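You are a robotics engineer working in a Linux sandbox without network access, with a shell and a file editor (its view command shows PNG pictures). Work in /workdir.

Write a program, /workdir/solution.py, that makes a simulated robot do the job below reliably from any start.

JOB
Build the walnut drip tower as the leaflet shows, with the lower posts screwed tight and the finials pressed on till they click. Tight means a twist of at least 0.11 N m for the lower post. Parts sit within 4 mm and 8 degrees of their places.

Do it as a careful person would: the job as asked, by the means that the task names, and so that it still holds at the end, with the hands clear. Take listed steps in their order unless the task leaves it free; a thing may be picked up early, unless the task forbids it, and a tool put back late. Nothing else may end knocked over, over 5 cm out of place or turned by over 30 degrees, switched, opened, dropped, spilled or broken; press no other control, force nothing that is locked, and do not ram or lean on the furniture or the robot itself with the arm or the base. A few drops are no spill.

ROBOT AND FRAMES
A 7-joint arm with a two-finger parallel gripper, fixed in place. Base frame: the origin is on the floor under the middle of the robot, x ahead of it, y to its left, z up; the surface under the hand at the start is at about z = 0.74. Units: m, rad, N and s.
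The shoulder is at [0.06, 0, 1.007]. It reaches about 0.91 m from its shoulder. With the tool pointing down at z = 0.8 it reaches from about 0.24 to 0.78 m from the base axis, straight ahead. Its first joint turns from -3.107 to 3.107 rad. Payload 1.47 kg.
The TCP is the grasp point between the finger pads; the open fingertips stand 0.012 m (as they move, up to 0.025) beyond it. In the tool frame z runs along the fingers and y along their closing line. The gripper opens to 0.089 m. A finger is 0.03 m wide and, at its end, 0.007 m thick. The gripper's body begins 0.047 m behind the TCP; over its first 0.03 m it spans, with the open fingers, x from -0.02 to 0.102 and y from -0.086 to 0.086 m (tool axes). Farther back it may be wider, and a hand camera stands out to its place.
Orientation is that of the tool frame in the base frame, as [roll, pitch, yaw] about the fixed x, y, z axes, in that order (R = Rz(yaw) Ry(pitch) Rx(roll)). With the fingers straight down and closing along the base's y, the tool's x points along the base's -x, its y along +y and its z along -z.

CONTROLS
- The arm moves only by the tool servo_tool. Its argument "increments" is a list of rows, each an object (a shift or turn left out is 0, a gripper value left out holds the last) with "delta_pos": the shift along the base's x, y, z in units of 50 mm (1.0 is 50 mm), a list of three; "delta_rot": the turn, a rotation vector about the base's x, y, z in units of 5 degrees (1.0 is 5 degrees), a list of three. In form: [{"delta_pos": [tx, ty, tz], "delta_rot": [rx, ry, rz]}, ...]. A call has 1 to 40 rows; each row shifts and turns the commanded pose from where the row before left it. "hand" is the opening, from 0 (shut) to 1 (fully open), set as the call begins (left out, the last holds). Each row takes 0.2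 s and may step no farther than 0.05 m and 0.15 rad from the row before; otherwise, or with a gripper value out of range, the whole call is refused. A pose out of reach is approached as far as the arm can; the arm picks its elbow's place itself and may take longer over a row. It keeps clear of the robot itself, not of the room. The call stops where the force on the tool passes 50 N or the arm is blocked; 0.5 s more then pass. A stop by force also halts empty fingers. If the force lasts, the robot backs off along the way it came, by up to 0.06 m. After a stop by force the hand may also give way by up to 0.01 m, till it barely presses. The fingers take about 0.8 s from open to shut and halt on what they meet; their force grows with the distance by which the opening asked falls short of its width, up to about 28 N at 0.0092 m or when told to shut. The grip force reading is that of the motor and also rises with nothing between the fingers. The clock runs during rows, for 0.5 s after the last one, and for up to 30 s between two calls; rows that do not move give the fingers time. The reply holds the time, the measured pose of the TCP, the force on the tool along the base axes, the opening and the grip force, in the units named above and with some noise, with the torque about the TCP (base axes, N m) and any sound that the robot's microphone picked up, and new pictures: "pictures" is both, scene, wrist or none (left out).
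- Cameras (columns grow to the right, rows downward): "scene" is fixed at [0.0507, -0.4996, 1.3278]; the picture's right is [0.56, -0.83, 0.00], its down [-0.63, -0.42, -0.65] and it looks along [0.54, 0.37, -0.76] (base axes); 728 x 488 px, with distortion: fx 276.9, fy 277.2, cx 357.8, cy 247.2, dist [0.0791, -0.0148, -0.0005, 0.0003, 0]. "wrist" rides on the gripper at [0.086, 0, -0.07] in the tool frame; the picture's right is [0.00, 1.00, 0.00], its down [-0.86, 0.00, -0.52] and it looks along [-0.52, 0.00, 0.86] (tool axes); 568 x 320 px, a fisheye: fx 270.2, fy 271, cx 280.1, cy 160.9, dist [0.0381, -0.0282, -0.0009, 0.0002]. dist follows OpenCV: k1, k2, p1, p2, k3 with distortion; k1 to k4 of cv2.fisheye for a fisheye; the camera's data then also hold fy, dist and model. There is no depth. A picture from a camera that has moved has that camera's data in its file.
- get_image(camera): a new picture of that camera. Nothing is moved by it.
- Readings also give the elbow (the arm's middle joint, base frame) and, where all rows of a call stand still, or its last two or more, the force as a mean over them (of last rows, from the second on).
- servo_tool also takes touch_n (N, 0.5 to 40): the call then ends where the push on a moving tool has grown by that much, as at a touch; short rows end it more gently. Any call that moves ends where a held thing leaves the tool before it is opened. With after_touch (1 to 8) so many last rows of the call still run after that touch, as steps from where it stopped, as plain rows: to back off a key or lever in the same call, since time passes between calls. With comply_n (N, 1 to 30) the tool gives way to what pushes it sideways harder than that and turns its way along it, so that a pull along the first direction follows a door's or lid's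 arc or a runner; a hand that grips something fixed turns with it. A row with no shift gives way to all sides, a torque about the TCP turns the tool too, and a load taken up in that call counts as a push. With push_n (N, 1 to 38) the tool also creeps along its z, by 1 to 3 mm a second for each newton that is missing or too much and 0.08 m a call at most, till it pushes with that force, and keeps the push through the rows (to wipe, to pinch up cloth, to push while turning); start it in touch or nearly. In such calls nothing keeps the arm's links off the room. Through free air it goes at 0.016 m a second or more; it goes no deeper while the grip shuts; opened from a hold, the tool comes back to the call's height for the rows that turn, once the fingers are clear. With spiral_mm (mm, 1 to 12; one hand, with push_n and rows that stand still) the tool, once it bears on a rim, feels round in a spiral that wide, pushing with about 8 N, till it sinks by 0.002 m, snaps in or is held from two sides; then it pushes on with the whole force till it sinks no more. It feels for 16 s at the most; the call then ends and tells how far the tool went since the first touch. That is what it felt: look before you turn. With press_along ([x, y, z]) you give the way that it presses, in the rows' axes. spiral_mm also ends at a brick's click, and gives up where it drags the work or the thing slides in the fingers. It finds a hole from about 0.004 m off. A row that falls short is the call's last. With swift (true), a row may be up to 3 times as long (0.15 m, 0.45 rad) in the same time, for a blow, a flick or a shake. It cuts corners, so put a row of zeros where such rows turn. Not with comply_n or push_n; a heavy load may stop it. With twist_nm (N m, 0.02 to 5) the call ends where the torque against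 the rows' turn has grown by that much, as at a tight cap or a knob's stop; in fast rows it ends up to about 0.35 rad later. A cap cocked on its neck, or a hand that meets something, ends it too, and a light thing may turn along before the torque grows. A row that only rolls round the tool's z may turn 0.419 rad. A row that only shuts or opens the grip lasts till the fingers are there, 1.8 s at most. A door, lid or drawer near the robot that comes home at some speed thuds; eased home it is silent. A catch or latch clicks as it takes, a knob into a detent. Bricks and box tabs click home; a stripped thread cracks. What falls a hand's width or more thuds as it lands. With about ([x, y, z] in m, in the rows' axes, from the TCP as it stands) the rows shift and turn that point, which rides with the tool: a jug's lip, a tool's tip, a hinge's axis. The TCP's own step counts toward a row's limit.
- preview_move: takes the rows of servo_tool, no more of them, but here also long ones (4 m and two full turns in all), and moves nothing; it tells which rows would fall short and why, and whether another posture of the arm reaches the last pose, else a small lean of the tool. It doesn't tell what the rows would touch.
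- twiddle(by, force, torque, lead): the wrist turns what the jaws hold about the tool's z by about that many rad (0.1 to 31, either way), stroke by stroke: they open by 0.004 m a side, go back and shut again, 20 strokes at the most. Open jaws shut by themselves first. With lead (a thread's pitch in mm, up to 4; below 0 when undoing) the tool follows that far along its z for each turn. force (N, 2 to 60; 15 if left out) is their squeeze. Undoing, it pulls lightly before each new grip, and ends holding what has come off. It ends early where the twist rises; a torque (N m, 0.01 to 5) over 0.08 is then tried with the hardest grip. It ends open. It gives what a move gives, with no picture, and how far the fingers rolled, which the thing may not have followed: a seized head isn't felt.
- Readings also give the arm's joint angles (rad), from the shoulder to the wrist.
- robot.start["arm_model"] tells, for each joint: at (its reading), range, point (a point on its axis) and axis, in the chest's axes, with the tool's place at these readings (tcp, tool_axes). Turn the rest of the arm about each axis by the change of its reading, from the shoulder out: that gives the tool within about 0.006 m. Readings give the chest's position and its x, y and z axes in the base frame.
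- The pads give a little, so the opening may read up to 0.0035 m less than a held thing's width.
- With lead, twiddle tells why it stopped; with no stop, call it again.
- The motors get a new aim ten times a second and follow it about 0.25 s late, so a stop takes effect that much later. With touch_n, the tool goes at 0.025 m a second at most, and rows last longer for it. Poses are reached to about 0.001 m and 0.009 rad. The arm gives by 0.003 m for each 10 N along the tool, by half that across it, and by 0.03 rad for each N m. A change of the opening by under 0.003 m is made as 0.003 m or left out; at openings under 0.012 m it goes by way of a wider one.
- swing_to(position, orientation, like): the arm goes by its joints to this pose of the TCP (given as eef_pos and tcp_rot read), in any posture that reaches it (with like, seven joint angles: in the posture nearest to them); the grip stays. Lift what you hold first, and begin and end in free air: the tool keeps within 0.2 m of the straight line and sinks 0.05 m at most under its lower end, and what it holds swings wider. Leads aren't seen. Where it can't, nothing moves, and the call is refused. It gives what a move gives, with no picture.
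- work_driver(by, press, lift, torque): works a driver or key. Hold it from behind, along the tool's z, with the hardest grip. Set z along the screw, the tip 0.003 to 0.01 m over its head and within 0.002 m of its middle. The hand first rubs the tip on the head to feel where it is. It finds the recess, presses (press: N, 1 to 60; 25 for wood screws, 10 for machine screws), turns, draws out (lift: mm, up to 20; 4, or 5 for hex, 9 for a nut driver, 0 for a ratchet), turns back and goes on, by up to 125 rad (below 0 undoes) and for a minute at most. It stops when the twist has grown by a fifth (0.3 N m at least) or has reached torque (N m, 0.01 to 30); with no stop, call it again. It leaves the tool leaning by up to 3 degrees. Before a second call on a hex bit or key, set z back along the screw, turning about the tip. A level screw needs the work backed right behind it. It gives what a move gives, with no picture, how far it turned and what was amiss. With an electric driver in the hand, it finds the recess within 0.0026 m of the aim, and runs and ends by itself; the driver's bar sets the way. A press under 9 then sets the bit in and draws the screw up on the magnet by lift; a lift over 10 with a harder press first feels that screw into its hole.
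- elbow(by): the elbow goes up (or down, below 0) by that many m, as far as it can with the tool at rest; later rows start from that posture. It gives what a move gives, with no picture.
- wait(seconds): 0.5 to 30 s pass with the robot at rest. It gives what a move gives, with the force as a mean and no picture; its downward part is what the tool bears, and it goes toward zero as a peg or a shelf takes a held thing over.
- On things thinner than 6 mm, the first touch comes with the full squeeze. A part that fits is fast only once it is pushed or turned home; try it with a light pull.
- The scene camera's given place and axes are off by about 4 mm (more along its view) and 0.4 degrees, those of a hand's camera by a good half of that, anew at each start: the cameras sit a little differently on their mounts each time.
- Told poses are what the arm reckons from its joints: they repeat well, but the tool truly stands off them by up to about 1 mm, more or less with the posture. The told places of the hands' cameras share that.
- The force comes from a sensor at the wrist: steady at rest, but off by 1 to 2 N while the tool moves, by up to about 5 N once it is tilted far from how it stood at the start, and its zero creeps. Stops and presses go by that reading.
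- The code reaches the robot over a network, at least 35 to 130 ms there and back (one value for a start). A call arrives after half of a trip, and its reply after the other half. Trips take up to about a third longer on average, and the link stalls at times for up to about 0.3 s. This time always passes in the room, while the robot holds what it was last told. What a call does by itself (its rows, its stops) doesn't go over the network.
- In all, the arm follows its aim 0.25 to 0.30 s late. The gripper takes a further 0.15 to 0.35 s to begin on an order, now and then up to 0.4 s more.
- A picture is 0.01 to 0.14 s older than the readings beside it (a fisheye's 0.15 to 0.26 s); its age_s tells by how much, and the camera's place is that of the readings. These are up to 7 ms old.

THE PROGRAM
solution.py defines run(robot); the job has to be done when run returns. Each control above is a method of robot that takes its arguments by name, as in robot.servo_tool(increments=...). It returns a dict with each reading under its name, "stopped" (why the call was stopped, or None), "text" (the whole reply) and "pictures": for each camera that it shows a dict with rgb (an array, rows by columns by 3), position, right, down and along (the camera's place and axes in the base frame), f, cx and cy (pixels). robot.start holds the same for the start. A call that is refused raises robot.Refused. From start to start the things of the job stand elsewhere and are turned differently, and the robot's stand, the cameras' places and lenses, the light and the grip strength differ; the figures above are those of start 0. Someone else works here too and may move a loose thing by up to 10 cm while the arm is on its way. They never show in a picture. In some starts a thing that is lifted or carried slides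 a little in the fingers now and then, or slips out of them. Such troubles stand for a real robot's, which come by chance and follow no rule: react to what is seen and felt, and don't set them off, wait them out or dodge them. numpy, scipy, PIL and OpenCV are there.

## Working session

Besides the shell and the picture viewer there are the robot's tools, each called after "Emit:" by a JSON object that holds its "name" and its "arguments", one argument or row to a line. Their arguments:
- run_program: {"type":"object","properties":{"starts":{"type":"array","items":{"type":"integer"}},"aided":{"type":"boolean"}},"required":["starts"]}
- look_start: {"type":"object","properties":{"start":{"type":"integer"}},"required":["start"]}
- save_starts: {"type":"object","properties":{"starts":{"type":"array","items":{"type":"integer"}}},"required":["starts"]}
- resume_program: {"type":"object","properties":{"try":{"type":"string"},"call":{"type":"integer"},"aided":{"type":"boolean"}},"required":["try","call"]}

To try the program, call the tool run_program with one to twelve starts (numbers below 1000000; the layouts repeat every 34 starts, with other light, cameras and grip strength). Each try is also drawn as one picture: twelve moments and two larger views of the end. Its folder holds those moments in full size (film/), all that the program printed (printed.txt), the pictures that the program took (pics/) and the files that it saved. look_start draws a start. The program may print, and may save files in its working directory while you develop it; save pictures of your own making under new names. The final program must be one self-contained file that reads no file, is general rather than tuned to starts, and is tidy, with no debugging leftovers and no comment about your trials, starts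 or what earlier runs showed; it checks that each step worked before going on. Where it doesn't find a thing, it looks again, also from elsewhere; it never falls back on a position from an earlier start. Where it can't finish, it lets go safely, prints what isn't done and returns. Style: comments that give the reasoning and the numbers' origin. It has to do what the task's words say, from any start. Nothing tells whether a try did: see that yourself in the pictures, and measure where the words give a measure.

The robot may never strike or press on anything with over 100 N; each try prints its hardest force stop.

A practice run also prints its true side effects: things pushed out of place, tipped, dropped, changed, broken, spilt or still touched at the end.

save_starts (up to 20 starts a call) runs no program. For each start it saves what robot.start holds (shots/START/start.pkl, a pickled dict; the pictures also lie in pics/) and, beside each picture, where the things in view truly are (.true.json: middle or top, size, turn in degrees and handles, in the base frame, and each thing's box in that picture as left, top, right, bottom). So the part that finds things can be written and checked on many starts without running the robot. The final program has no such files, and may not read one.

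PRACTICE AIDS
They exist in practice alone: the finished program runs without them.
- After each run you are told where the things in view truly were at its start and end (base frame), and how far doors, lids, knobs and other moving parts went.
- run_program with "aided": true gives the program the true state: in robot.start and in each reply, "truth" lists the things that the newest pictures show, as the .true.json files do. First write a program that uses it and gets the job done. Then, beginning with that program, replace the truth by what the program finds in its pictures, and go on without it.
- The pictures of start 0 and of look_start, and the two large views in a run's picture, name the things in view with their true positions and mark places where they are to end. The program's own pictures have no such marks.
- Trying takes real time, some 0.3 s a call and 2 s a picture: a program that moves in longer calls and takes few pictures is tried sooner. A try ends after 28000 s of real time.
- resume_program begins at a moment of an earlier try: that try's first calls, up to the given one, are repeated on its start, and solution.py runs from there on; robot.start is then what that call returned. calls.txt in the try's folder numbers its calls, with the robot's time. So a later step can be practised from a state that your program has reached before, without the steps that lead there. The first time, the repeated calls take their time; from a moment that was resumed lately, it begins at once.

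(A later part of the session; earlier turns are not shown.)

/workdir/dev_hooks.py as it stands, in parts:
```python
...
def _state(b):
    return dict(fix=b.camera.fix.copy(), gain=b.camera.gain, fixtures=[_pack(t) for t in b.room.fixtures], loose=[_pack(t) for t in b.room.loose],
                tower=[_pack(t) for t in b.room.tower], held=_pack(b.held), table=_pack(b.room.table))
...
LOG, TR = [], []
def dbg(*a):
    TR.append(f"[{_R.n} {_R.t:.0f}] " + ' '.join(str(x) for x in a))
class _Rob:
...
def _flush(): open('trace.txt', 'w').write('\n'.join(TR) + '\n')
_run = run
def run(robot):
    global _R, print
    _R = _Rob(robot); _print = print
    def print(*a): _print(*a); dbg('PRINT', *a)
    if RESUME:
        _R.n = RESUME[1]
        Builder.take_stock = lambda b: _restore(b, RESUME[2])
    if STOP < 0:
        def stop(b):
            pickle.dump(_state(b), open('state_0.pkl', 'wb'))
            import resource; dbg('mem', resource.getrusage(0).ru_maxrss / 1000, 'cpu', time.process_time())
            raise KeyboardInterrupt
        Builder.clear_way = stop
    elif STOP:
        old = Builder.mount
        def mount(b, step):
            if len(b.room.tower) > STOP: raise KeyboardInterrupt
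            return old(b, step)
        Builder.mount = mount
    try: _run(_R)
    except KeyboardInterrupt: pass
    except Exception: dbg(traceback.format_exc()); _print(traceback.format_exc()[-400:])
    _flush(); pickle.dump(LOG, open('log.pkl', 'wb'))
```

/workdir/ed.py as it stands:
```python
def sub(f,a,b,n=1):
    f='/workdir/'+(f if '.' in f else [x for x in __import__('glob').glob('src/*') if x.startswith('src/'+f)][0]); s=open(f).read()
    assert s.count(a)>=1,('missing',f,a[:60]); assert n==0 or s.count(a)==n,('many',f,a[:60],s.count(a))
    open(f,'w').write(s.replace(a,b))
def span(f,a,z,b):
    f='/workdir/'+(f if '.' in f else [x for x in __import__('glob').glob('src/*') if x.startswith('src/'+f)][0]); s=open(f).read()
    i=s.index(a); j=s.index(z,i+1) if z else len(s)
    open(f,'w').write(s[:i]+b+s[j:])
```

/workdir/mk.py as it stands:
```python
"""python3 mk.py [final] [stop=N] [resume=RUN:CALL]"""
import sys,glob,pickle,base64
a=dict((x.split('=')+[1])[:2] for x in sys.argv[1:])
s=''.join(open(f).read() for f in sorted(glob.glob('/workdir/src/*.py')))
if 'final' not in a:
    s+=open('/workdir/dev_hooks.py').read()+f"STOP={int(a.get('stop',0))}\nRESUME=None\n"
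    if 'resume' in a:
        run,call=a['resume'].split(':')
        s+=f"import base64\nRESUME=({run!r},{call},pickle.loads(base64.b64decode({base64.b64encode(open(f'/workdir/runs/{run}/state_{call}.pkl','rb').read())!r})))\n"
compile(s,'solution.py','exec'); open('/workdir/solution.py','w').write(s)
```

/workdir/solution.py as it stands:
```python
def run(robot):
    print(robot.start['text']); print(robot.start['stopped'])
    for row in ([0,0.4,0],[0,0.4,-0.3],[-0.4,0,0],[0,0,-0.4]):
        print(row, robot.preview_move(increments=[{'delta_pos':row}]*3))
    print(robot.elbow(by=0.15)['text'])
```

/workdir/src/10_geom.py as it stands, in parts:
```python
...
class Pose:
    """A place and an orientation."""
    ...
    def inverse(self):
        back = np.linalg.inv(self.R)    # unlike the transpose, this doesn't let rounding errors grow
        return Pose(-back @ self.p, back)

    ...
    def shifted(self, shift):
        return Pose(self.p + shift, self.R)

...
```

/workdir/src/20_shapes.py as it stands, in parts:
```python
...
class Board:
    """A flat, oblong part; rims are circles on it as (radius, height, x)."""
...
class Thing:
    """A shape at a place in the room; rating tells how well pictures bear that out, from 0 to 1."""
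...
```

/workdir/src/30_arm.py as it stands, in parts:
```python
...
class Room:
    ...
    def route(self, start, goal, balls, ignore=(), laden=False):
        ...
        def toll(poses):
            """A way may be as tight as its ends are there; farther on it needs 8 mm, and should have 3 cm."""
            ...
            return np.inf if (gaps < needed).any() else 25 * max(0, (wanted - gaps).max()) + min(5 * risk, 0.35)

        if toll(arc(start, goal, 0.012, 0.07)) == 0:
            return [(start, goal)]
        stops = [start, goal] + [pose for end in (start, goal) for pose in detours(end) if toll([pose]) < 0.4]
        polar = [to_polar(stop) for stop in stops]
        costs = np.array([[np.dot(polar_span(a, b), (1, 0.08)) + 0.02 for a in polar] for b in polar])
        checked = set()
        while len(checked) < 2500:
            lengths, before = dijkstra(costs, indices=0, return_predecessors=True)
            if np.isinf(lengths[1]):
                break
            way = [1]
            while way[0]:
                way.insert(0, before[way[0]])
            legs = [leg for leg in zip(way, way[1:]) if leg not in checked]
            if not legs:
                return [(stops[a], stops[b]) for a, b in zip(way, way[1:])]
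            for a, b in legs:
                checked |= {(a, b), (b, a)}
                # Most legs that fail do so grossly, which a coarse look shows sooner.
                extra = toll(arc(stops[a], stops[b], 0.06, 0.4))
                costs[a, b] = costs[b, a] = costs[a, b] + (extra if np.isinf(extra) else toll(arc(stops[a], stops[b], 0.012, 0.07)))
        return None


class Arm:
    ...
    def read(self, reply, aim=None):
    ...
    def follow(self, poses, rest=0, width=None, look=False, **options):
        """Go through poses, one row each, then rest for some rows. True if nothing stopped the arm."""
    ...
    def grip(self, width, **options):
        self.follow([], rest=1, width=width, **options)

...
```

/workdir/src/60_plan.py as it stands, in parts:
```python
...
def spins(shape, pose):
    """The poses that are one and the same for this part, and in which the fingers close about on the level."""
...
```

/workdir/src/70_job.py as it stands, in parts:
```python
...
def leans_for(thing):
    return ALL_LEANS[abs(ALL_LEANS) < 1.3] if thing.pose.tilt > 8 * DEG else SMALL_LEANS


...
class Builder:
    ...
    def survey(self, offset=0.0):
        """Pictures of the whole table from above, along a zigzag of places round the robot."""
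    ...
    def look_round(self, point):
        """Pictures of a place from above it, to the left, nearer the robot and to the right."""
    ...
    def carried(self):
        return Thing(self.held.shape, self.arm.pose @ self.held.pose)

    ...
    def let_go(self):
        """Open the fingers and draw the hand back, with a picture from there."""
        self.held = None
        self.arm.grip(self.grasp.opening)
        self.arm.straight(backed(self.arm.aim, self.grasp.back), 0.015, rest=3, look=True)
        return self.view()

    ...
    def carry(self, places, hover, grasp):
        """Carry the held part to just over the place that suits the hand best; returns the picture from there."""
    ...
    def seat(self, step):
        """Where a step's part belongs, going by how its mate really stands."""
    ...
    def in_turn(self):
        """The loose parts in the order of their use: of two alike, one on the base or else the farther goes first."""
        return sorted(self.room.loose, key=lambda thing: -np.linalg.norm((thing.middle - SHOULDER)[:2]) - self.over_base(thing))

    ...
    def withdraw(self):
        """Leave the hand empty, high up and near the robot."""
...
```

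```bash
cd /workdir && cat > /tmp/e.py <<'EOF'
from ed import *
sub('dev_hooks.py','''_run = run
''','''_move = Builder.move
ARMED = []
def _dropmove(b, poses, **o):
    if ARMED and b.held and sys._getframe(2).f_code.co_name == 'carry':
        ARMED.pop(); k = _RNG.integers(1, max(len(poses) - 1, 2))
        b.arm.follow(poses[:k]); part = b.carried()
        b.arm.follow(poses[k:k + 3], width=b.arm.width + 0.007); b.arm.read(b.robot.wait(seconds=0.6)); b.arm.grip(0.0)
        dbg('  FORCED DROP', part.shape.name, 'row', k, 'of', len(poses), 'foot', part.pose.p * 1000)
        b.held = Thing(part.shape, b.arm.pose.inverse() @ part.pose.shifted((b.arm.pose.p - (part.pose @ b.grasp.hand).p) * .5))
        return _move(b, [], rest=1)
    return _move(b, poses, **o)
Builder.move = _dropmove
def _drops(b):
    base = b.room.tower[0]; OUT = []
    for k in _RNG.permutation(18)[:DROPS]:
        step = STEPS[k]; b.room.tower = [base]
        for s in STEPS[:k]: b.room.tower.append(Thing(s.shape, b.seat(s)))
        parts = [t for t in b.in_turn() if t.shape is step.shape and t.pose.tilt < .1]
        places = spins(step.shape, b.seat(step))
        plan = parts and b.plan(parts[0], places, step.hover * MM, leans_for(parts[0]))
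        if not plan: continue
        try:
            b.take(plan); ARMED.append(1); b.arm.heard = ''
            b.carry(places, step.hover * MM, plan.grasp)
        except Lost as l:
            if 'slipped' not in str(l): dbg(l); continue
            b.room.tower = [base]; n0 = len(LOG)
            b.look_round(l.thing.middle * [1, 1, 0] + UP * TABLE)
            r = b.robot.get_image(camera='scene'); T = r['truth']
            key = {'carafe': 'drip carafe', 'lid': 'tower lid'}.get(step.shape.name, step.shape.name)
            c = [u for u in T + [u for L in LOG[n0:] for u in L['truth']] if u['name'].endswith(key) and all(np.linalg.norm(u['centre'] - t.middle) > .008 for t in b.room.loose if t.shape is step.shape) and all(np.linalg.norm(np.subtract(u['centre'], o['u']['centre'])) > .008 for o in OUT if o['u'])]
            u = min(c, key=lambda u: np.linalg.norm((u['centre'] - l.thing.middle)[:2])) if c else None
            OUT.append(dict(k=int(k), near=l.thing.middle, views=(n0, len(LOG)), u=u, T=T, scene=r['pictures']['scene'], state=_state(b)))
            print('DROP', key, 'h', round(l.thing.pose.p[2] * 1000 - 740), u and ('went', round(np.linalg.norm((u['centre'] - l.thing.middle)[:2]) * 1000), 'z', round(u['centre'][2] * 1000 - 740), 'tilt', u['tilt']), b.arm.heard.replace('heard: ', ''))
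            if u: b.room.fixtures.append(Thing(Board('bin2', [step.shape.bound * 2000] * 2 + [(u['centre'][2] - TABLE) * 2000], [], None), Pose([*u['centre'][:2], TABLE])))
        except Trouble as t:
            dbg(t)
            if b.held: b.let_go()
        ARMED.clear()
    b.room.tower = [base]; b.survey(offset=5)
    pickle.dump(OUT, open('drops.pkl', 'wb'))
    raise KeyboardInterrupt
_run = run
''')
sub('dev_hooks.py','''    if STOP < 0:''','''    global _RNG
    _RNG = np.random.default_rng(int(abs(robot.start['pictures']['scene']['position'][0]) * 1e6))
    if DROPS: Builder.clear_way = _drops
    if FORCE:
        old_take = Builder.take; done = set()
        def take(b, plan):
            old_take(b, plan)
            if plan.thing.shape is b.step.shape and len(b.room.tower) not in done:
                done.add(len(b.room.tower))
                if _RNG.uniform() < FORCE: ARMED.append(1)
        Builder.take = take
    if STOP < 0:''')
sub('mk.py','''\\nRESUME=None\\n"''','''\\nRESUME=None\\nDROPS={int(a.get('drops',0))}\\nFORCE={float(a.get('force',0))}\\n"''')
EOF
python3 /tmp/e.py && python3 mk.py drops=9
```

```text
(no output)
```

Emit:
{"name": "run_program", "arguments": {
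  "starts": [22,23,25,27,29,31,33,2],
  "aided": true
}}

```text
start 22: the program ran to its end; ended at 139 s after 35 calls; force stops 0; side effects: none; picture: runs/021_start22/film.png
truly, at the start (base frame, m): walnut tower base middle [0.555, 0.244, 0.754], turned 107.0 degrees; upper post middle [0.439, 0.489, 0.82], turned -45.0 degrees; tower shelf middle [0.791, 0.119, 0.758], turned -45.0 degrees; white seat ring middle [0.629, 0.056, 0.754], turned -45.0 degrees; upper post middle [0.478, 0.45, 0.82], turned -45.0 degrees; tower shelf middle [0.733, 0.062, 0.758], turned -45.0 degrees; white seat ring middle [0.682, 0.003, 0.754], turned -45.0 degrees; drip carafe middle [0.291, 0.51, 0.796], turned -45.0 degrees; carafe cover middle [0.213, 0.453, 0.753], turned -45.0 degrees; brew glass middle [0.437, 0.399, 0.793], turned 150.0 degrees; stone filter middle [0.294, 0.393, 0.775], turned -45.0 degrees; shower dish middle [0.392, 0.168, 0.748], turned 125.0 degrees; drip valve middle [0.802, -0.114, 0.764], turned 46.0 degrees; water glass middle [0.165, 0.375, 0.794], turned 158.0 degrees; tower lid middle [0.581, -0.008, 0.76], turned 147.0 degrees; lower post middle [0.33, 0.598, 0.824], turned -45.0 degrees
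truly, at the end (base frame, m): walnut tower base middle [0.555, 0.244, 0.754], turned 107.0 degrees; upper post middle [0.439, 0.489, 0.82], turned -45.0 degrees; tower shelf middle [0.791, 0.119, 0.758], turned -45.0 degrees; white seat ring middle [0.629, 0.056, 0.754], turned -45.0 degrees; upper post middle [0.478, 0.45, 0.82], turned -45.0 degrees; tower shelf middle [0.733, 0.062, 0.758], turned -45.0 degrees; white seat ring middle [0.682, 0.003, 0.754], turned -45.0 degrees; drip carafe middle [0.291, 0.51, 0.796], turned -45.0 degrees; carafe cover middle [0.556, 0.217, 0.767], turned -144.0 degrees; brew glass middle [0.437, 0.399, 0.793], turned 150.0 degrees; stone filter middle [0.294, 0.393, 0.775], turned -45.0 degrees; shower dish middle [0.392, 0.168, 0.748], turned 125.0 degrees; drip valve middle [0.802, -0.114, 0.764], turned 46.0 degrees; water glass middle [0.165, 0.375, 0.794], turned 158.0 degrees; tower lid middle [0.581, -0.008, 0.76], turned 147.0 degrees; lower post middle [0.33, 0.598, 0.824], turned -45.0 degrees
n build
    elif not self.clear_way():
             ~~~~~~~~~~~~~~^^
  File "solution.py", line 1947, in _drops
    r = b.robot.get_image(camera='scene'); T = r['truth']
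  File "solution.py", line 1868, in f
    elif extra: dbg('   ', k, round(out['eef_pos'][2] * 1000, 1), np.array(out['wrist_force']), ' / '.join(extra)[:200])
                                    ~~~^^^^^^^^^^^
KeyError: 'eef_pos'

start 23: the program ran to its end; ended at 175 s after 42 calls; force stops 0; side effects: none; picture: runs/021_start23/film.png
truly, at the start (base frame, m): walnut tower base middle [0.527, -0.206, 0.754], turned -71.0 degrees; upper post middle [0.606, 0.035, 0.82], turned -90.0 degrees; tower shelf middle [0.594, -0.475, 0.758], turned -90.0 degrees; white seat ring middle [0.434, -0.405, 0.754], turned -90.0 degrees; upper post middle [0.606, -0.02, 0.82], turned -90.0 degrees; tower shelf middle [0.512, -0.475, 0.758], turned -90.0 degrees; white seat ring middle [0.434, -0.48, 0.754], turned -90.0 degrees; drip carafe middle [0.516, 0.155, 0.796], turned -90.0 degrees; carafe cover middle [0.421, 0.17, 0.753], turned -90.0 degrees; brew glass middle [0.363, -0.109, 0.787], turned -156.0 degrees; stone filter middle [0.473, 0.074, 0.775], turned -11.0 degrees; shower dish middle [0.365, -0.203, 0.748], turned -89.0 degrees; drip valve middle [0.357, -0.583, 0.77], turned -177.0 degrees; water glass middle [0.354, 0.11, 0.794], turned -90.0 degrees; tower lid middle [0.347, -0.478, 0.76], turned -83.0 degrees; lower post middle [0.606, 0.19, 0.824], turned -90.0 degrees
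truly, at the end (base frame, m): walnut tower base middle [0.527, -0.206, 0.754], turned -71.0 degrees; upper post middle [0.606, 0.035, 0.82], turned -90.0 degrees; tower shelf middle [0.594, -0.475, 0.758], turned -90.0 degrees; white seat ring middle [0.434, -0.405, 0.754], turned -90.0 degrees; upper post middle [0.606, -0.02, 0.82], turned -90.0 degrees; tower shelf middle [0.512, -0.475, 0.758], turned -90.0 degrees; white seat ring middle [0.434, -0.48, 0.754], turned -90.0 degrees; drip carafe middle [0.516, 0.155, 0.796], turned -90.0 degrees; carafe cover middle [0.421, 0.17, 0.753], turned -90.0 degrees; brew glass middle [0.363, -0.109, 0.787], turned -156.0 degrees; stone filter middle [0.473, 0.074, 0.775], turned -11.0 degrees; shower dish middle [0.365, -0.203, 0.748], turned -89.0 degrees; drip valve middle [0.357, -0.583, 0.77], turned -177.0 degrees; water glass middle [0.354, 0.11, 0.794], turned -90.0 degrees; tower lid middle [0.478, -0.294, 0.765], turned -63.0 degrees; lower post middle [0.606, 0.19, 0.824], turned -90.0 degrees
n build
    elif not self.clear_way():
             ~~~~~~~~~~~~~~^^
  File "solution.py", line 1947, in _drops
    r = b.robot.get_image(camera='scene'); T = r['truth']
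  File "solution.py", line 1868, in f
    elif extra: dbg('   ', k, round(out['eef_pos'][2] * 1000, 1), np.array(out['wrist_force']), ' / '.join(extra)[:200])
                                    ~~~^^^^^^^^^^^
KeyError: 'eef_pos'

start 25: the program ran to its end; ended at 144 s after 35 calls; force stops 0; side effects: none; picture: runs/021_start25/film.png
truly, at the start (base frame, m): walnut tower base middle [0.411, -0.052, 0.754], turned 114.0 degrees; upper post middle [0.556, 0.185, 0.82], turned -90.0 degrees; tower shelf middle [0.544, -0.352, 0.758], turned -95.0 degrees; white seat ring middle [0.39, -0.269, 0.754], turned -95.0 degrees; upper post middle [0.556, 0.13, 0.82], turned -90.0 degrees; tower shelf middle [0.462, -0.345, 0.758], turned -95.0 degrees; white seat ring middle [0.288, -0.403, 0.754], turned -96.0 degrees; drip carafe middle [0.477, 0.302, 0.796], turned -83.0 degrees; carafe cover middle [0.371, 0.32, 0.753], turned -90.0 degrees; brew glass middle [0.442, 0.137, 0.793], turned 159.0 degrees; stone filter middle [0.386, 0.22, 0.775], turned -90.0 degrees; shower dish middle [0.333, 0.129, 0.754], turned 100.0 degrees; drip valve middle [0.368, -0.519, 0.764], turned 60.0 degrees; water glass middle [0.278, 0.281, 0.795], turned -80.0 degrees; tower lid middle [0.31, -0.308, 0.76], turned -95.0 degrees; lower post middle [0.556, 0.34, 0.824], turned -90.0 degrees
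truly, at the end (base frame, m): walnut tower base middle [0.411, -0.052, 0.754], turned 114.0 degrees; upper post middle [0.556, 0.185, 0.82], turned -90.0 degrees; tower shelf middle [0.544, -0.352, 0.758], turned -95.0 degrees; white seat ring middle [0.39, -0.269, 0.754], turned -95.0 degrees; upper post middle [0.556, 0.13, 0.82], turned -90.0 degrees; tower shelf middle [0.462, -0.345, 0.758], turned -95.0 degrees; white seat ring middle [0.288, -0.403, 0.754], turned -96.0 degrees; drip carafe middle [0.41, -0.049, 0.808], turned -140.0 degrees; carafe cover middle [0.371, 0.32, 0.753], turned -90.0 degrees; brew glass middle [0.442, 0.137, 0.793], turned 159.0 degrees; stone filter middle [0.386, 0.22, 0.775], turned -90.0 degrees; shower dish middle [0.333, 0.129, 0.754], turned 100.0 degrees; drip valve middle [0.368, -0.519, 0.764], turned 60.0 degrees; water glass middle [0.279, 0.282, 0.794], turned -78.0 degrees; tower lid middle [0.31, -0.308, 0.76], turned -95.0 degrees; lower post middle [0.556, 0.34, 0.824], turned -90.0 degrees
Step 1: there is no free way for the arm.
Step 1: there is no free way for the arm.
Step 1: there is no free way for the arm.
Step 1: there is no free way for the arm.
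Step 1: there is no free way for the arm.
Step 1: there is no free way for the arm.
Step 1: there is no free way for the arm.
Step 1: there is no free way for the arm.
Step 1: there is no free way for the arm.
Step 1: there is no free way for the arm.
Step 1: there is no free way for the arm.
Step 1: there is no free way for the arm.
Step 1: there is no free way for the arm.
Step 1: there is no free way for the arm.
Step 1: there is no free way for the arm.
Step 1: there is no free way for the arm.
Step 1: there is no free way for the arm.
Step 1: there is no free way for the arm.
Step 1: there is no free way for the arm.
Step 1: there is no free way for the arm.
Step 1: there is no free way for the arm.
Giving up: the lower post could not be set in place. Not in place: lower post, lower post, carafe, carafe cover, shelf, seat ring, brew glass, stone filter, shower dish, upper post, upper post, shelf, finial, finial, seat ring, drip valve, water glass, lid

start 27: the program ran to its end; ended at 138 s after 36 calls; force stops 0; side effects: none; picture: runs/021_start27/film.png
truly, at the start (base frame, m): walnut tower base middle [0.45, 0.327, 0.754], turned 67.0 degrees; upper post middle [0.374, 0.564, 0.82], turned -44.0 degrees; tower shelf middle [0.721, 0.19, 0.758], turned -45.0 degrees; white seat ring middle [0.558, 0.127, 0.754], turned -45.0 degrees; upper post middle [0.414, 0.526, 0.82], turned -44.0 degrees; tower shelf middle [0.663, 0.132, 0.758], turned -45.0 degrees; white seat ring middle [0.611, 0.074, 0.754], turned -45.0 degrees; drip carafe middle [0.225, 0.583, 0.796], turned -44.0 degrees; carafe cover middle [0.108, 0.504, 0.753], turned 59.0 degrees; brew glass middle [0.326, 0.493, 0.793], turned -44.0 degrees; stone filter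 middle [0.231, 0.466, 0.775], turned -44.0 degrees; shower dish middle [0.213, 0.374, 0.754], turned -139.0 degrees; drip valve middle [0.7, -0.075, 0.764], turned 107.0 degrees; water glass middle [0.146, 0.435, 0.794], turned -44.0 degrees; tower lid middle [0.578, -0.007, 0.76], turned 55.0 degrees; lower post middle [0.263, 0.672, 0.824], turned -44.0 degrees
truly, at the end (base frame, m): walnut tower base middle [0.45, 0.327, 0.754], turned 67.0 degrees; upper post middle [0.374, 0.564, 0.82], turned -44.0 degrees; tower shelf middle [0.721, 0.19, 0.758], turned -45.0 degrees; white seat ring middle [0.558, 0.127, 0.754], turned -45.0 degrees; upper post middle [0.414, 0.526, 0.82], turned -44.0 degrees; tower shelf middle [0.663, 0.132, 0.758], turned -45.0 degrees; white seat ring middle [0.559, 0.395, 0.756], turned 96.0 degrees; drip carafe middle [0.225, 0.583, 0.796], turned -44.0 degrees; carafe cover middle [0.108, 0.504, 0.753], turned 59.0 degrees; brew glass middle [0.326, 0.493, 0.793], turned -44.0 degrees; stone filter middle [0.231, 0.466, 0.775], turned -44.0 degrees; shower dish middle [0.213, 0.374, 0.754], turned -139.0 degrees; drip valve middle [0.7, -0.075, 0.764], turned 107.0 degrees; water glass middle [0.146, 0.435, 0.794], turned -44.0 degrees; tower lid middle [0.578, -0.007, 0.76], turned 55.0 degrees; lower post middle [0.263, 0.672, 0.824], turned -44.0 degrees
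n build
    elif not self.clear_way():
             ~~~~~~~~~~~~~~^^
  File "solution.py", line 1947, in _drops
    r = b.robot.get_image(camera='scene'); T = r['truth']
  File "solution.py", line 1868, in f
    elif extra: dbg('   ', k, round(out['eef_pos'][2] * 1000, 1), np.array(out['wrist_force']), ' / '.join(extra)[:200])
                                    ~~~^^^^^^^^^^^
KeyError: 'eef_pos'

start 29: the program ran to its end; ended at 159 s after 38 calls; force stops 0; side effects: none; picture: runs/021_start29/film.png
truly, at the start (base frame, m): walnut tower base middle [0.538, -0.145, 0.754], turned 52.0 degrees; upper post middle [0.615, 0.09, 0.82], turned -90.0 degrees; tower shelf middle [0.594, -0.425, 0.758], turned -90.0 degrees; white seat ring middle [0.434, -0.355, 0.754], turned -90.0 degrees; upper post middle [0.615, 0.035, 0.82], turned -90.0 degrees; tower shelf middle [0.512, -0.425, 0.758], turned -90.0 degrees; white seat ring middle [0.357, -0.466, 0.754], turned -107.0 degrees; drip carafe middle [0.526, 0.21, 0.796], turned -90.0 degrees; carafe cover middle [0.431, 0.226, 0.753], turned -90.0 degrees; brew glass middle [0.496, 0.046, 0.793], turned -130.0 degrees; stone filter middle [0.445, 0.126, 0.775], turned -90.0 degrees; shower dish middle [0.373, -0.12, 0.748], turned -121.0 degrees; drip valve middle [0.337, -0.557, 0.77], turned 166.0 degrees; water glass middle [0.364, 0.166, 0.794], turned -90.0 degrees; tower lid middle [0.344, -0.371, 0.76], turned -32.0 degrees; lower post middle [0.616, 0.245, 0.824], turned -90.0 degrees
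truly, at the end (base frame, m): walnut tower base middle [0.538, -0.145, 0.754], turned 52.0 degrees; upper post middle [0.615, 0.09, 0.82], turned -90.0 degrees; tower shelf middle [0.594, -0.425, 0.758], turned -90.0 degrees; white seat ring middle [0.434, -0.355, 0.754], turned -90.0 degrees; upper post middle [0.615, 0.035, 0.82], turned -90.0 degrees; tower shelf middle [0.512, -0.425, 0.758], turned -90.0 degrees; white seat ring middle [0.357, -0.466, 0.754], turned -107.0 degrees; drip carafe middle [0.526, 0.21, 0.796], turned -90.0 degrees; carafe cover middle [0.431, 0.226, 0.753], turned -90.0 degrees; brew glass middle [0.496, 0.046, 0.793], turned -130.0 degrees; stone filter middle [0.445, 0.126, 0.775], turned -90.0 degrees; shower dish middle [0.373, -0.12, 0.748], turned -121.0 degrees; drip valve middle [0.337, -0.557, 0.77], turned 166.0 degrees; water glass middle [0.364, 0.166, 0.794], turned -90.0 degrees; tower lid middle [0.51, -0.144, 0.774], turned -24.0 degrees; lower post middle [0.616, 0.245, 0.824], turned -90.0 degrees
n build
    elif not self.clear_way():
             ~~~~~~~~~~~~~~^^
  File "solution.py", line 1947, in _drops
    r = b.robot.get_image(camera='scene'); T = r['truth']
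  File "solution.py", line 1868, in f
    elif extra: dbg('   ', k, round(out['eef_pos'][2] * 1000, 1), np.array(out['wrist_force']), ' / '.join(extra)[:200])
                                    ~~~^^^^^^^^^^^
KeyError: 'eef_pos'

start 31: the program ran to its end; ended at 145 s after 40 calls; force stops 0; side effects: none; picture: runs/021_start31/film.png
truly, at the start (base frame, m): walnut tower base middle [0.528, -0.188, 0.754], turned -12.0 degrees; upper post middle [0.606, 0.085, 0.82], turned -90.0 degrees; tower shelf middle [0.594, -0.425, 0.758], turned -90.0 degrees; white seat ring middle [0.434, -0.355, 0.754], turned -90.0 degrees; upper post middle [0.606, 0.03, 0.82], turned -90.0 degrees; tower shelf middle [0.512, -0.425, 0.758], turned -90.0 degrees; white seat ring middle [0.434, -0.43, 0.754], turned -90.0 degrees; drip carafe middle [0.516, 0.205, 0.796], turned -90.0 degrees; carafe cover middle [0.421, 0.22, 0.753], turned -90.0 degrees; brew glass middle [0.521, 0.07, 0.793], turned -90.0 degrees; stone filter middle [0.41, 0.086, 0.775], turned -176.0 degrees; shower dish middle [0.402, -0.057, 0.748], turned 99.0 degrees; drip valve middle [0.462, -0.639, 0.764], turned 45.0 degrees; water glass middle [0.354, 0.16, 0.794], turned -90.0 degrees; tower lid middle [0.358, -0.4, 0.76], turned -90.0 degrees; lower post middle [0.606, 0.24, 0.824], turned -90.0 degrees
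truly, at the end (base frame, m): walnut tower base middle [0.528, -0.188, 0.754], turned -12.0 degrees; upper post middle [0.606, 0.085, 0.82], turned -90.0 degrees; tower shelf middle [0.594, -0.425, 0.758], turned -90.0 degrees; white seat ring middle [0.434, -0.355, 0.754], turned -90.0 degrees; upper post middle [0.606, 0.03, 0.82], turned -90.0 degrees; tower shelf middle [0.512, -0.425, 0.758], turned -90.0 degrees; white seat ring middle [0.434, -0.43, 0.754], turned -90.0 degrees; drip carafe middle [0.807, -0.018, 0.778], turned -168.0 degrees; carafe cover middle [0.421, 0.22, 0.753], turned -90.0 degrees; brew glass middle [0.521, 0.07, 0.793], turned -90.0 degrees; stone filter middle [0.41, 0.086, 0.775], turned -176.0 degrees; shower dish middle [0.402, -0.057, 0.748], turned 99.0 degrees; drip valve middle [0.462, -0.639, 0.764], turned 45.0 degrees; water glass middle [0.354, 0.16, 0.794], turned -90.0 degrees; tower lid middle [0.358, -0.4, 0.76], turned -90.0 degrees; lower post middle [0.606, 0.24, 0.824], turned -90.0 degrees
n build
    elif not self.clear_way():
             ~~~~~~~~~~~~~~^^
  File "solution.py", line 1947, in _drops
    r = b.robot.get_image(camera='scene'); T = r['truth']
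  File "solution.py", line 1868, in f
    elif extra: dbg('   ', k, round(out['eef_pos'][2] * 1000, 1), np.array(out['wrist_force']), ' / '.join(extra)[:200])
                                    ~~~^^^^^^^^^^^
KeyError: 'eef_pos'

start 33: the program ran to its end; ended at 143 s after 34 calls; force stops 0; side effects: none; picture: runs/021_start33/film.png
truly, at the start (base frame, m): walnut tower base middle [0.533, -0.109, 0.754], turned 140.0 degrees; upper post middle [0.617, 0.136, 0.82], turned -90.0 degrees; tower shelf middle [0.594, -0.375, 0.758], turned -90.0 degrees; white seat ring middle [0.434, -0.305, 0.754], turned -90.0 degrees; upper post middle [0.617, 0.081, 0.82], turned -90.0 degrees; tower shelf middle [0.512, -0.375, 0.758], turned -90.0 degrees; white seat ring middle [0.434, -0.38, 0.754], turned -90.0 degrees; drip carafe middle [0.54, 0.272, 0.796], turned 97.0 degrees; carafe cover middle [0.432, 0.271, 0.753], turned -90.0 degrees; brew glass middle [0.476, 0.066, 0.793], turned -67.0 degrees; stone filter middle [0.507, 0.179, 0.775], turned 169.0 degrees; shower dish middle [0.32, -0.044, 0.748], turned 135.0 degrees; drip valve middle [0.376, -0.584, 0.764], turned -147.0 degrees; water glass middle [0.351, 0.273, 0.794], turned -57.0 degrees; tower lid middle [0.347, -0.384, 0.76], turned -126.0 degrees; lower post middle [0.617, 0.291, 0.824], turned -90.0 degrees
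truly, at the end (base frame, m): walnut tower base middle [0.533, -0.109, 0.754], turned 140.0 degrees; upper post middle [0.617, 0.136, 0.82], turned -90.0 degrees; tower shelf middle [0.594, -0.375, 0.758], turned -90.0 degrees; white seat ring middle [0.434, -0.305, 0.754], turned -90.0 degrees; upper post middle [0.617, 0.081, 0.82], turned -90.0 degrees; tower shelf middle [0.512, -0.375, 0.758], turned -90.0 degrees; white seat ring middle [0.434, -0.38, 0.754], turned -90.0 degrees; drip carafe middle [0.54, 0.272, 0.796], turned 97.0 degrees; carafe cover middle [0.442, 0.268, 0.753], turned -84.0 degrees; brew glass middle [0.476, 0.066, 0.793], turned -67.0 degrees; stone filter middle [0.507, 0.179, 0.775], turned 169.0 degrees; shower dish middle [0.32, -0.044, 0.748], turned 135.0 degrees; drip valve middle [0.376, -0.584, 0.764], turned -147.0 degrees; water glass middle [0.351, 0.273, 0.794], turned -57.0 degrees; tower lid middle [0.347, -0.384, 0.76], turned -126.0 degrees; lower post middle [0.617, 0.291, 0.824], turned -90.0 degrees
n build
    elif not self.clear_way():
             ~~~~~~~~~~~~~~^^
  File "solution.py", line 1947, in _drops
    r = b.robot.get_image(camera='scene'); T = r['truth']
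  File "solution.py", line 1868, in f
    elif extra: dbg('   ', k, round(out['eef_pos'][2] * 1000, 1), np.array(out['wrist_force']), ' / '.join(extra)[:200])
                                    ~~~^^^^^^^^^^^
KeyError: 'eef_pos'

start 2: the program ran to its end; ended at 141 s after 36 calls; force stops 0; side effects: none; picture: runs/021_start2/film.png
truly, at the start (base frame, m): walnut tower base middle [0.538, 0.004, 0.754], turned -75.0 degrees; upper post middle [0.621, 0.24, 0.82], turned -90.0 degrees; tower shelf middle [0.594, -0.275, 0.758], turned -90.0 degrees; white seat ring middle [0.434, -0.205, 0.754], turned -90.0 degrees; upper post middle [0.621, 0.185, 0.82], turned -90.0 degrees; tower shelf middle [0.512, -0.275, 0.758], turned -90.0 degrees; white seat ring middle [0.434, -0.28, 0.754], turned -90.0 degrees; drip carafe middle [0.53, 0.359, 0.796], turned -90.0 degrees; carafe cover middle [0.435, 0.374, 0.753], turned -90.0 degrees; brew glass middle [0.408, 0.009, 0.787], turned -8.0 degrees; stone filter middle [0.448, 0.255, 0.775], turned -177.0 degrees; shower dish middle [0.356, 0.102, 0.748], turned -71.0 degrees; drip valve middle [0.45, -0.497, 0.764], turned -160.0 degrees; water glass middle [0.345, 0.28, 0.794], turned -114.0 degrees; tower lid middle [0.351, -0.271, 0.76], turned 90.0 degrees; lower post middle [0.619, 0.395, 0.824], turned -90.0 degrees
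truly, at the end (base frame, m): walnut tower base middle [0.538, 0.004, 0.754], turned -75.0 degrees; upper post middle [0.62, 0.241, 0.82], turned -90.0 degrees; tower shelf middle [0.594, -0.275, 0.758], turned -90.0 degrees; white seat ring middle [0.434, -0.205, 0.754], turned -90.0 degrees; upper post middle [0.621, 0.186, 0.82], turned -90.0 degrees; tower shelf middle [0.512, -0.275, 0.758], turned -90.0 degrees; white seat ring middle [0.434, -0.28, 0.754], turned -90.0 degrees; drip carafe middle [0.53, 0.36, 0.796], turned -90.0 degrees; carafe cover middle [0.521, 0.122, 0.752], turned -170.0 degrees; brew glass middle [0.408, 0.009, 0.787], turned -8.0 degrees; stone filter middle [0.448, 0.255, 0.775], turned -177.0 degrees; shower dish middle [0.356, 0.102, 0.748], turned -71.0 degrees; drip valve middle [0.45, -0.497, 0.764], turned -160.0 degrees; water glass middle [0.345, 0.28, 0.794], turned -114.0 degrees; tower lid middle [0.351, -0.271, 0.76], turned 90.0 degrees; lower post middle [0.619, 0.396, 0.824], turned -90.0 degrees
n build
    elif not self.clear_way():
             ~~~~~~~~~~~~~~^^
  File "solution.py", line 1947, in _drops
    r = b.robot.get_image(camera='scene'); T = r['truth']
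  File "solution.py", line 1868, in f
    elif extra: dbg('   ', k, round(out['eef_pos'][2] * 1000, 1), np.array(out['wrist_force']), ' / '.join(extra)[:200])
                                    ~~~^^^^^^^^^^^
KeyError: 'eef_pos'
```

```bash
cd /workdir; for s in 22 23 25 27 29 31 33 2; do echo "== $s"; grep -v "Traceback\|File\|^  \|^$\|KeyErr\|remeasure\|grounded\|grip " runs/021_start$s/trace.txt | uniq | cut -c1-330 | head -9; done
```

```text
== 22
[10 24]     elbow
[13 30]     elbow
[18 76] fix [ 2.4  0.1 -1.  -0.5 -5.3  0.4] trays 2 holders 3 clutter [[269.0, 214.0], [208.0, 172.0]]
[18 76] shelf 0.75 | shelf 0.74 | seat ring 0.67 | seat ring 0.63 | lid 0.59 | carafe co 0.71 | shower di 0.61 | stone fil 0.58 | lower pos 0.48 | lower pos 0.42 | upper pos 0.55 | upper pos 0.52 | drip valv 0.63 | finial 0.52 | finial 0.50 | brew glas 0.49 | water gla 0.44 | carafe 0.43
[18 76] plan carafe cover pick [90.  -0.7  0.2] cost 0.86 1.3 at [212.9 453.  752.9] tilt 1
[25 120]   hold [-0.4  0.1  0.5] [-0.  -0.3  0. ] support 0.78 w 0.054 err [-0.  -0.3 -0.5] truetilt 0
[27 128]     servo_tool 904.2 [0. 0. 0.] heard: thud
[29 130]   FORCED DROP carafe cover row 15 of 18 foot [492.2 212.9 918.8]
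<run_path>.Lost: the carafe cover has slipped out of the fingers
== 23
[5 14]     elbow
[8 20]     elbow
[19 82] fix [-0.3  2.2  0.7 -3.1  6.3  3.6] trays 2 holders 2 clutter [[265.0, 214.0], [114.0, 159.0]]
[19 82] shelf 0.72 | shelf 0.70 | seat ring 0.68 | seat ring 0.67 | lid 0.57 | carafe co 0.68 | shower di 0.50 | stone fil 0.58 | lower pos 0.51 | lower pos 0.48 | upper pos 0.55 | upper pos 0.52 | drip valv 0.63 | finial 0.55 | finial 0.51 | water gla 0.48 | brew glas 0.46 | carafe 0.43
[19 82] plan carafe cover pick [180.   -7.4  -0.3] cost 0.79 1.32 at [421.7 170.3 754. ] tilt 1
[21 118] the carafe cover isn't where it was
[21 118] plan lid pick [-60.   -1.4   0.2] cost 0.0 0.03 at [ 348.3 -478.6  761. ] tilt 1
[24 140]     elbow
[30 150]   hold [-0.3 -0.7  0.2] [ 0.1 -0.  -0. ] support 0.69 w 0.0179 err [0.2 0.7 0.1] truetilt 0
== 25
[5 12]     elbow
[8 19]     elbow
[18 74] fix [ 2.1 -0.2  2.1 -2.2  1.1  2.4] trays 2 holders 3 clutter [[265.0, 210.0], [189.0, 172.0]]
[18 74] shelf 0.81 | shelf 0.79 | seat ring 0.69 | seat ring 0.65 | lid 0.62 | carafe co 0.73 | shower di 0.64 | stone fil 0.61 | lower pos 0.58 | lower pos 0.53 | upper pos 0.62 | upper pos 0.61 | drip valv 0.66 | finial 0.62 | finial 0.62 | brew glas 0.54 | water gla 0.47 | carafe 0.46
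[18 74] plan shower dish pick [67.5 -0.4  0.4] cost 0.47 0.59 at [333.3 129.8 752.7] tilt 1
[18 74] there is no free way for the arm
[18 74] plan carafe pick [45.   0.1 -0.1] cost 0.0 0.03 at [477.4 303.1 797.1] tilt 0
[25 119]   hold [-0.4  0.1 -0.2] [-0.2 -0.5 -0. ] support 0.66 w 0.0486 err [0.7 0.6 1.4] truetilt 0
[27 131]     servo_tool 983.6 [0.  0.  0.3] heard: thud
== 27
[5 14]     elbow
[8 20]     elbow
[19 79] fix [-1.9 -1.5 -6.2 -3.   1.9 -2.3] trays 2 holders 2 clutter [[268.0, 202.0], [202.0, 170.0]]
[19 79] shelf 0.85 | shelf 0.83 | seat ring 0.76 | seat ring 0.74 | lid 0.64 | carafe co 0.50 | shower di 0.63 | stone fil 0.61 | lower pos 0.56 | lower pos 0.53 | upper pos 0.62 | upper pos 0.62 | drip valv 0.71 | finial 0.67 | finial 0.64 | brew glas 0.59 | carafe 0.53 | water gla 0.50
[19 79] plan seat ring pick [7.5 0.1 0.1] cost 0.0 0.02 at [611.2  74.  754.4] tilt 0
[26 123]   hold [ 0.9  1.2 -0.1] [ 0.  -0.3 -0.1] support 0.67 w 0.0154 err [ 1.  -0.7 -0.5] truetilt 0
[28 127]     servo_tool 952.4 [ 0.  -0.3  0.3] heard: thud
[30 130]   FORCED DROP seat ring row 5 of 13 foot [555.8 202.1 866.6]
<run_path>.Lost: the seat ring has slipped out of the fingers
== 29
[5 14]     elbow
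[8 20]     elbow
[18 76] fix [-2.   0.1 -4.4  0.2  0.5 -2.5] trays 2 holders 2 clutter [[261.0, 210.0], [153.0, 165.0]]
[18 76] shelf 0.74 | shelf 0.70 | seat ring 0.71 | seat ring 0.69 | lid 0.54 | carafe co 0.64 | shower di 0.61 | stone fil 0.56 | lower pos 0.51 | lower pos 0.50 | upper pos 0.52 | upper pos 0.48 | drip valv 0.55 | finial 0.56 | finial 0.52 | brew glas 0.40 | carafe 0.40 | water gla 0.35
[18 76] plan carafe cover pick [180.   -7.1  -0.1] cost 0.62 1.49 at [431.  225.6 753.5] tilt 1
[20 112] the carafe cover isn't where it was
[20 112] plan lid pick [-52.5  -1.7   0. ] cost 0.0 0.01 at [ 344.7 -371.5  761.9] tilt 2
[28 139]   hold [-0.3 -0.7  0.5] [-0.   0.1  0. ] support 0.65 w 0.0177 err [ 0.2  1.2 -0.4] truetilt 0
[30 147]     servo_tool 1215.3 [-0.2 -0.2  0.2] heard: thud
== 31
[5 12]     elbow
[8 19]     elbow
[10 23]     elbow
[12 27]     elbow
[15 33]     elbow
[18 40]     elbow
[23 83] fix [-0.7  3.2  3.4  8.3  2.  -2.3] trays 2 holders 2 clutter [[268.0, 213.0], [147.0, 171.0]]
[23 83] shelf 0.76 | shelf 0.69 | seat ring 0.67 | seat ring 0.63 | lid 0.64 | carafe co 0.68 | shower di 0.66 | stone fil 0.60 | lower pos 0.50 | lower pos 0.45 | upper pos 0.61 | upper pos 0.56 | drip valv 0.62 | finial 0.56 | finial 0.51 | brew glas 0.55 | carafe 0.52 | water gla 0.50
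[23 83] plan shower dish pick [-0.   0.2  1. ] cost 0.0 0.59 at [402.4 -57.6 748.3] tilt 1
== 33
[5 13]     elbow
[8 20]     elbow
[18 79] fix [-0.3 -0.3  1.7 -4.5  5.1 -2.3] trays 2 holders 3 clutter [[264.0, 210.0], [192.0, 168.0]]
[18 79] shelf 0.81 | shelf 0.74 | seat ring 0.77 | seat ring 0.66 | lid 0.66 | carafe co 0.72 | shower di 0.65 | stone fil 0.59 | lower pos 0.50 | lower pos 0.42 | upper pos 0.58 | upper pos 0.56 | drip valv 0.63 | finial 0.60 | finial 0.59 | brew glas 0.53 | carafe 0.52 | water gla 0.46
[18 79] plan shower dish pick [ 0.  -0.3 -0. ] cost 0.3 0.33 at [319.8 -44.4 747.5] tilt 0
[18 79] there is no free way for the arm
[18 79] plan carafe cover pick [-45.   -0.9  -0.5] cost 0.3 0.6 at [431.7 270.1 754.9] tilt 1
[24 123]   hold [-0.5  0.4 -0.2] [-0.1 -0.3  0. ] support 0.78 w 0.054 err [-0.3  0.1  0.1] truetilt 0
[28 132]   FORCED DROP carafe cover row 2 of 18 foot [431.2 269.8 834.3]
== 2
[5 13]     elbow
[12 30]     elbow
[15 37]     elbow
[20 80] fix [-0.4 -0.6  1.2 -0.  -4.9 -1.3] trays 2 holders 3 clutter [[264.0, 213.0], [195.0, 168.0]]
[20 80] shelf 0.83 | shelf 0.81 | seat ring 0.73 | seat ring 0.66 | lid 0.64 | carafe co 0.77 | shower di 0.66 | stone fil 0.60 | lower pos 0.42 | lower pos 0.40 | upper pos 0.64 | upper pos 0.54 | drip valv 0.71 | finial 0.63 | finial 0.60 | brew glas 0.56 | carafe 0.50 | water gla 0.44
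[20 80] plan carafe cover pick [127.5  -0.    0.8] cost 0.3 0.65 at [434.4 372.9 754.3] tilt 1
[26 122]   hold [0.1 0.7 0.4] [ 0.  -0.2 -0. ] support 0.8 w 0.0533 err [0.6 0.2 0.3] truetilt 0
[28 129]     servo_tool 994.5 [ 0.1  0.3 -0.4] heard: thud
[30 132]   FORCED DROP carafe cover row 15 of 25 foot [520.7 146.7 952. ]
```

```bash
cd /workdir && cat > /tmp/e.py <<'EOF'
from ed import *
sub('dev_hooks.py',"            elif extra: dbg","            elif extra and 'eef_pos' in out: dbg")
sub('dev_hooks.py',"""        for s in STEPS[:k]: b.room""","""        if np.linalg.norm((b.arm.pose.p - base.pose.p)[:2]) < 0.25 or b.arm.pose.p[2] < 1.2: b.withdraw()
        for s in STEPS[:k]: b.room""")
sub('dev_hooks.py',"""        ARMED.clear()
""","""        ARMED.clear(); pickle.dump(OUT, open('drops.pkl', 'wb'))
""")
sub('dev_hooks.py',"""    if DROPS: Builder.clear_way = _drops
""","""    def drops(b):
        try: _drops(b)
        except Trouble as t: dbg(traceback.format_exc()); raise KeyboardInterrupt
    if DROPS: Builder.clear_way = drops
""")
sub('30','''            for a, b in legs:
                checked |= {(a, b), (b, a)}
                # Most legs that fail do so grossly, which a coarse look shows sooner.
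                extra = toll(arc(stops[a], stops[b], 0.06, 0.4))
                costs[a, b] = costs[b, a] = costs[a, b] + (extra if np.isinf(extra) else toll(arc(stops[a], stops[b], 0.012, 0.07)))
''','''            # Legs mostly fail at the ends of a way, and grossly, which a coarse look shows sooner.
            a, b = min(legs, key=min)
            checked |= {(a, b), (b, a)}
            extra = toll(arc(stops[a], stops[b], 0.06, 0.4))
            costs[a, b] = costs[b, a] = costs[a, b] + (extra if np.isinf(extra) else toll(arc(stops[a], stops[b], 0.012, 0.07)))
''')
sub('30','while len(checked) < 2500:','while len(checked) < 1600:')
EOF
python3 /tmp/e.py && python3 mk.py drops=10 && export OMP_NUM_THREADS=1 && (timeout 400 python3 t_dry.py 0 11 > /tmp/a.txt 2>&1 & timeout 400 python3 t_dry.py 3 13 > /tmp/b.txt 2>&1; wait); cat /tmp/a.txt /tmp/b.txt | cut -c1-200
```

```text
== start 0 base r 0.413
   13 finial pick [-45.  32.  -0.] cost 2.28 2.52 r 0.818 spare [23.] gap 1.1 pinch [-1.7 -0.  21.8]
   16 drip valve pick [25. 52.  0.] cost 1.26 1.8 r 0.661 spare [16.] gap 1.5 pinch [-5.2 -0.  40.5]
      holder drip valve
   done 82 s rows 1321
== start 11 base r 0.543
== start 3 base r 0.518
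   13 finial pick [61. 38. -1.] cost 3.36 3.98 r 0.796 spare [14.] gap 7.6 pinch [-13.   -0.   21.6]
   14 finial pick [-15.  24.   0.] cost 1.82 2.54 r 0.793 spare [24.] gap 4.4 pinch [-9.1  0.  19.3]
   done 99 s rows 1303
== start 13 base r 0.612
   1 drip valve pick [60. 61.  0.] cost 6.66 7.06 r 0.702 spare [37.] gap 10.0 pinch [-1.3  0.  16.9]
      set down
Step 1: the drip valve was laid down to be taken anew.
   5 shelf pick [-45.  16.   0.] cost 1.61 2.5 r 0.741 spare [14.] gap 1.2 pinch [23.   0.  26.4]
   13 finial pick [15. 38.  0.] cost 3.12 3.98 r 0.852 spare [4.] gap 3.0 pinch [-2.   0.  25.1]
   16 drip valve pick [14. 27. 24.] cost 2.3 5.78 r 0.44 spare [322.] gap 2.7 pinch [16.8 -0.  33. ]
      holder drip valve
   done 106 s rows 1478
```

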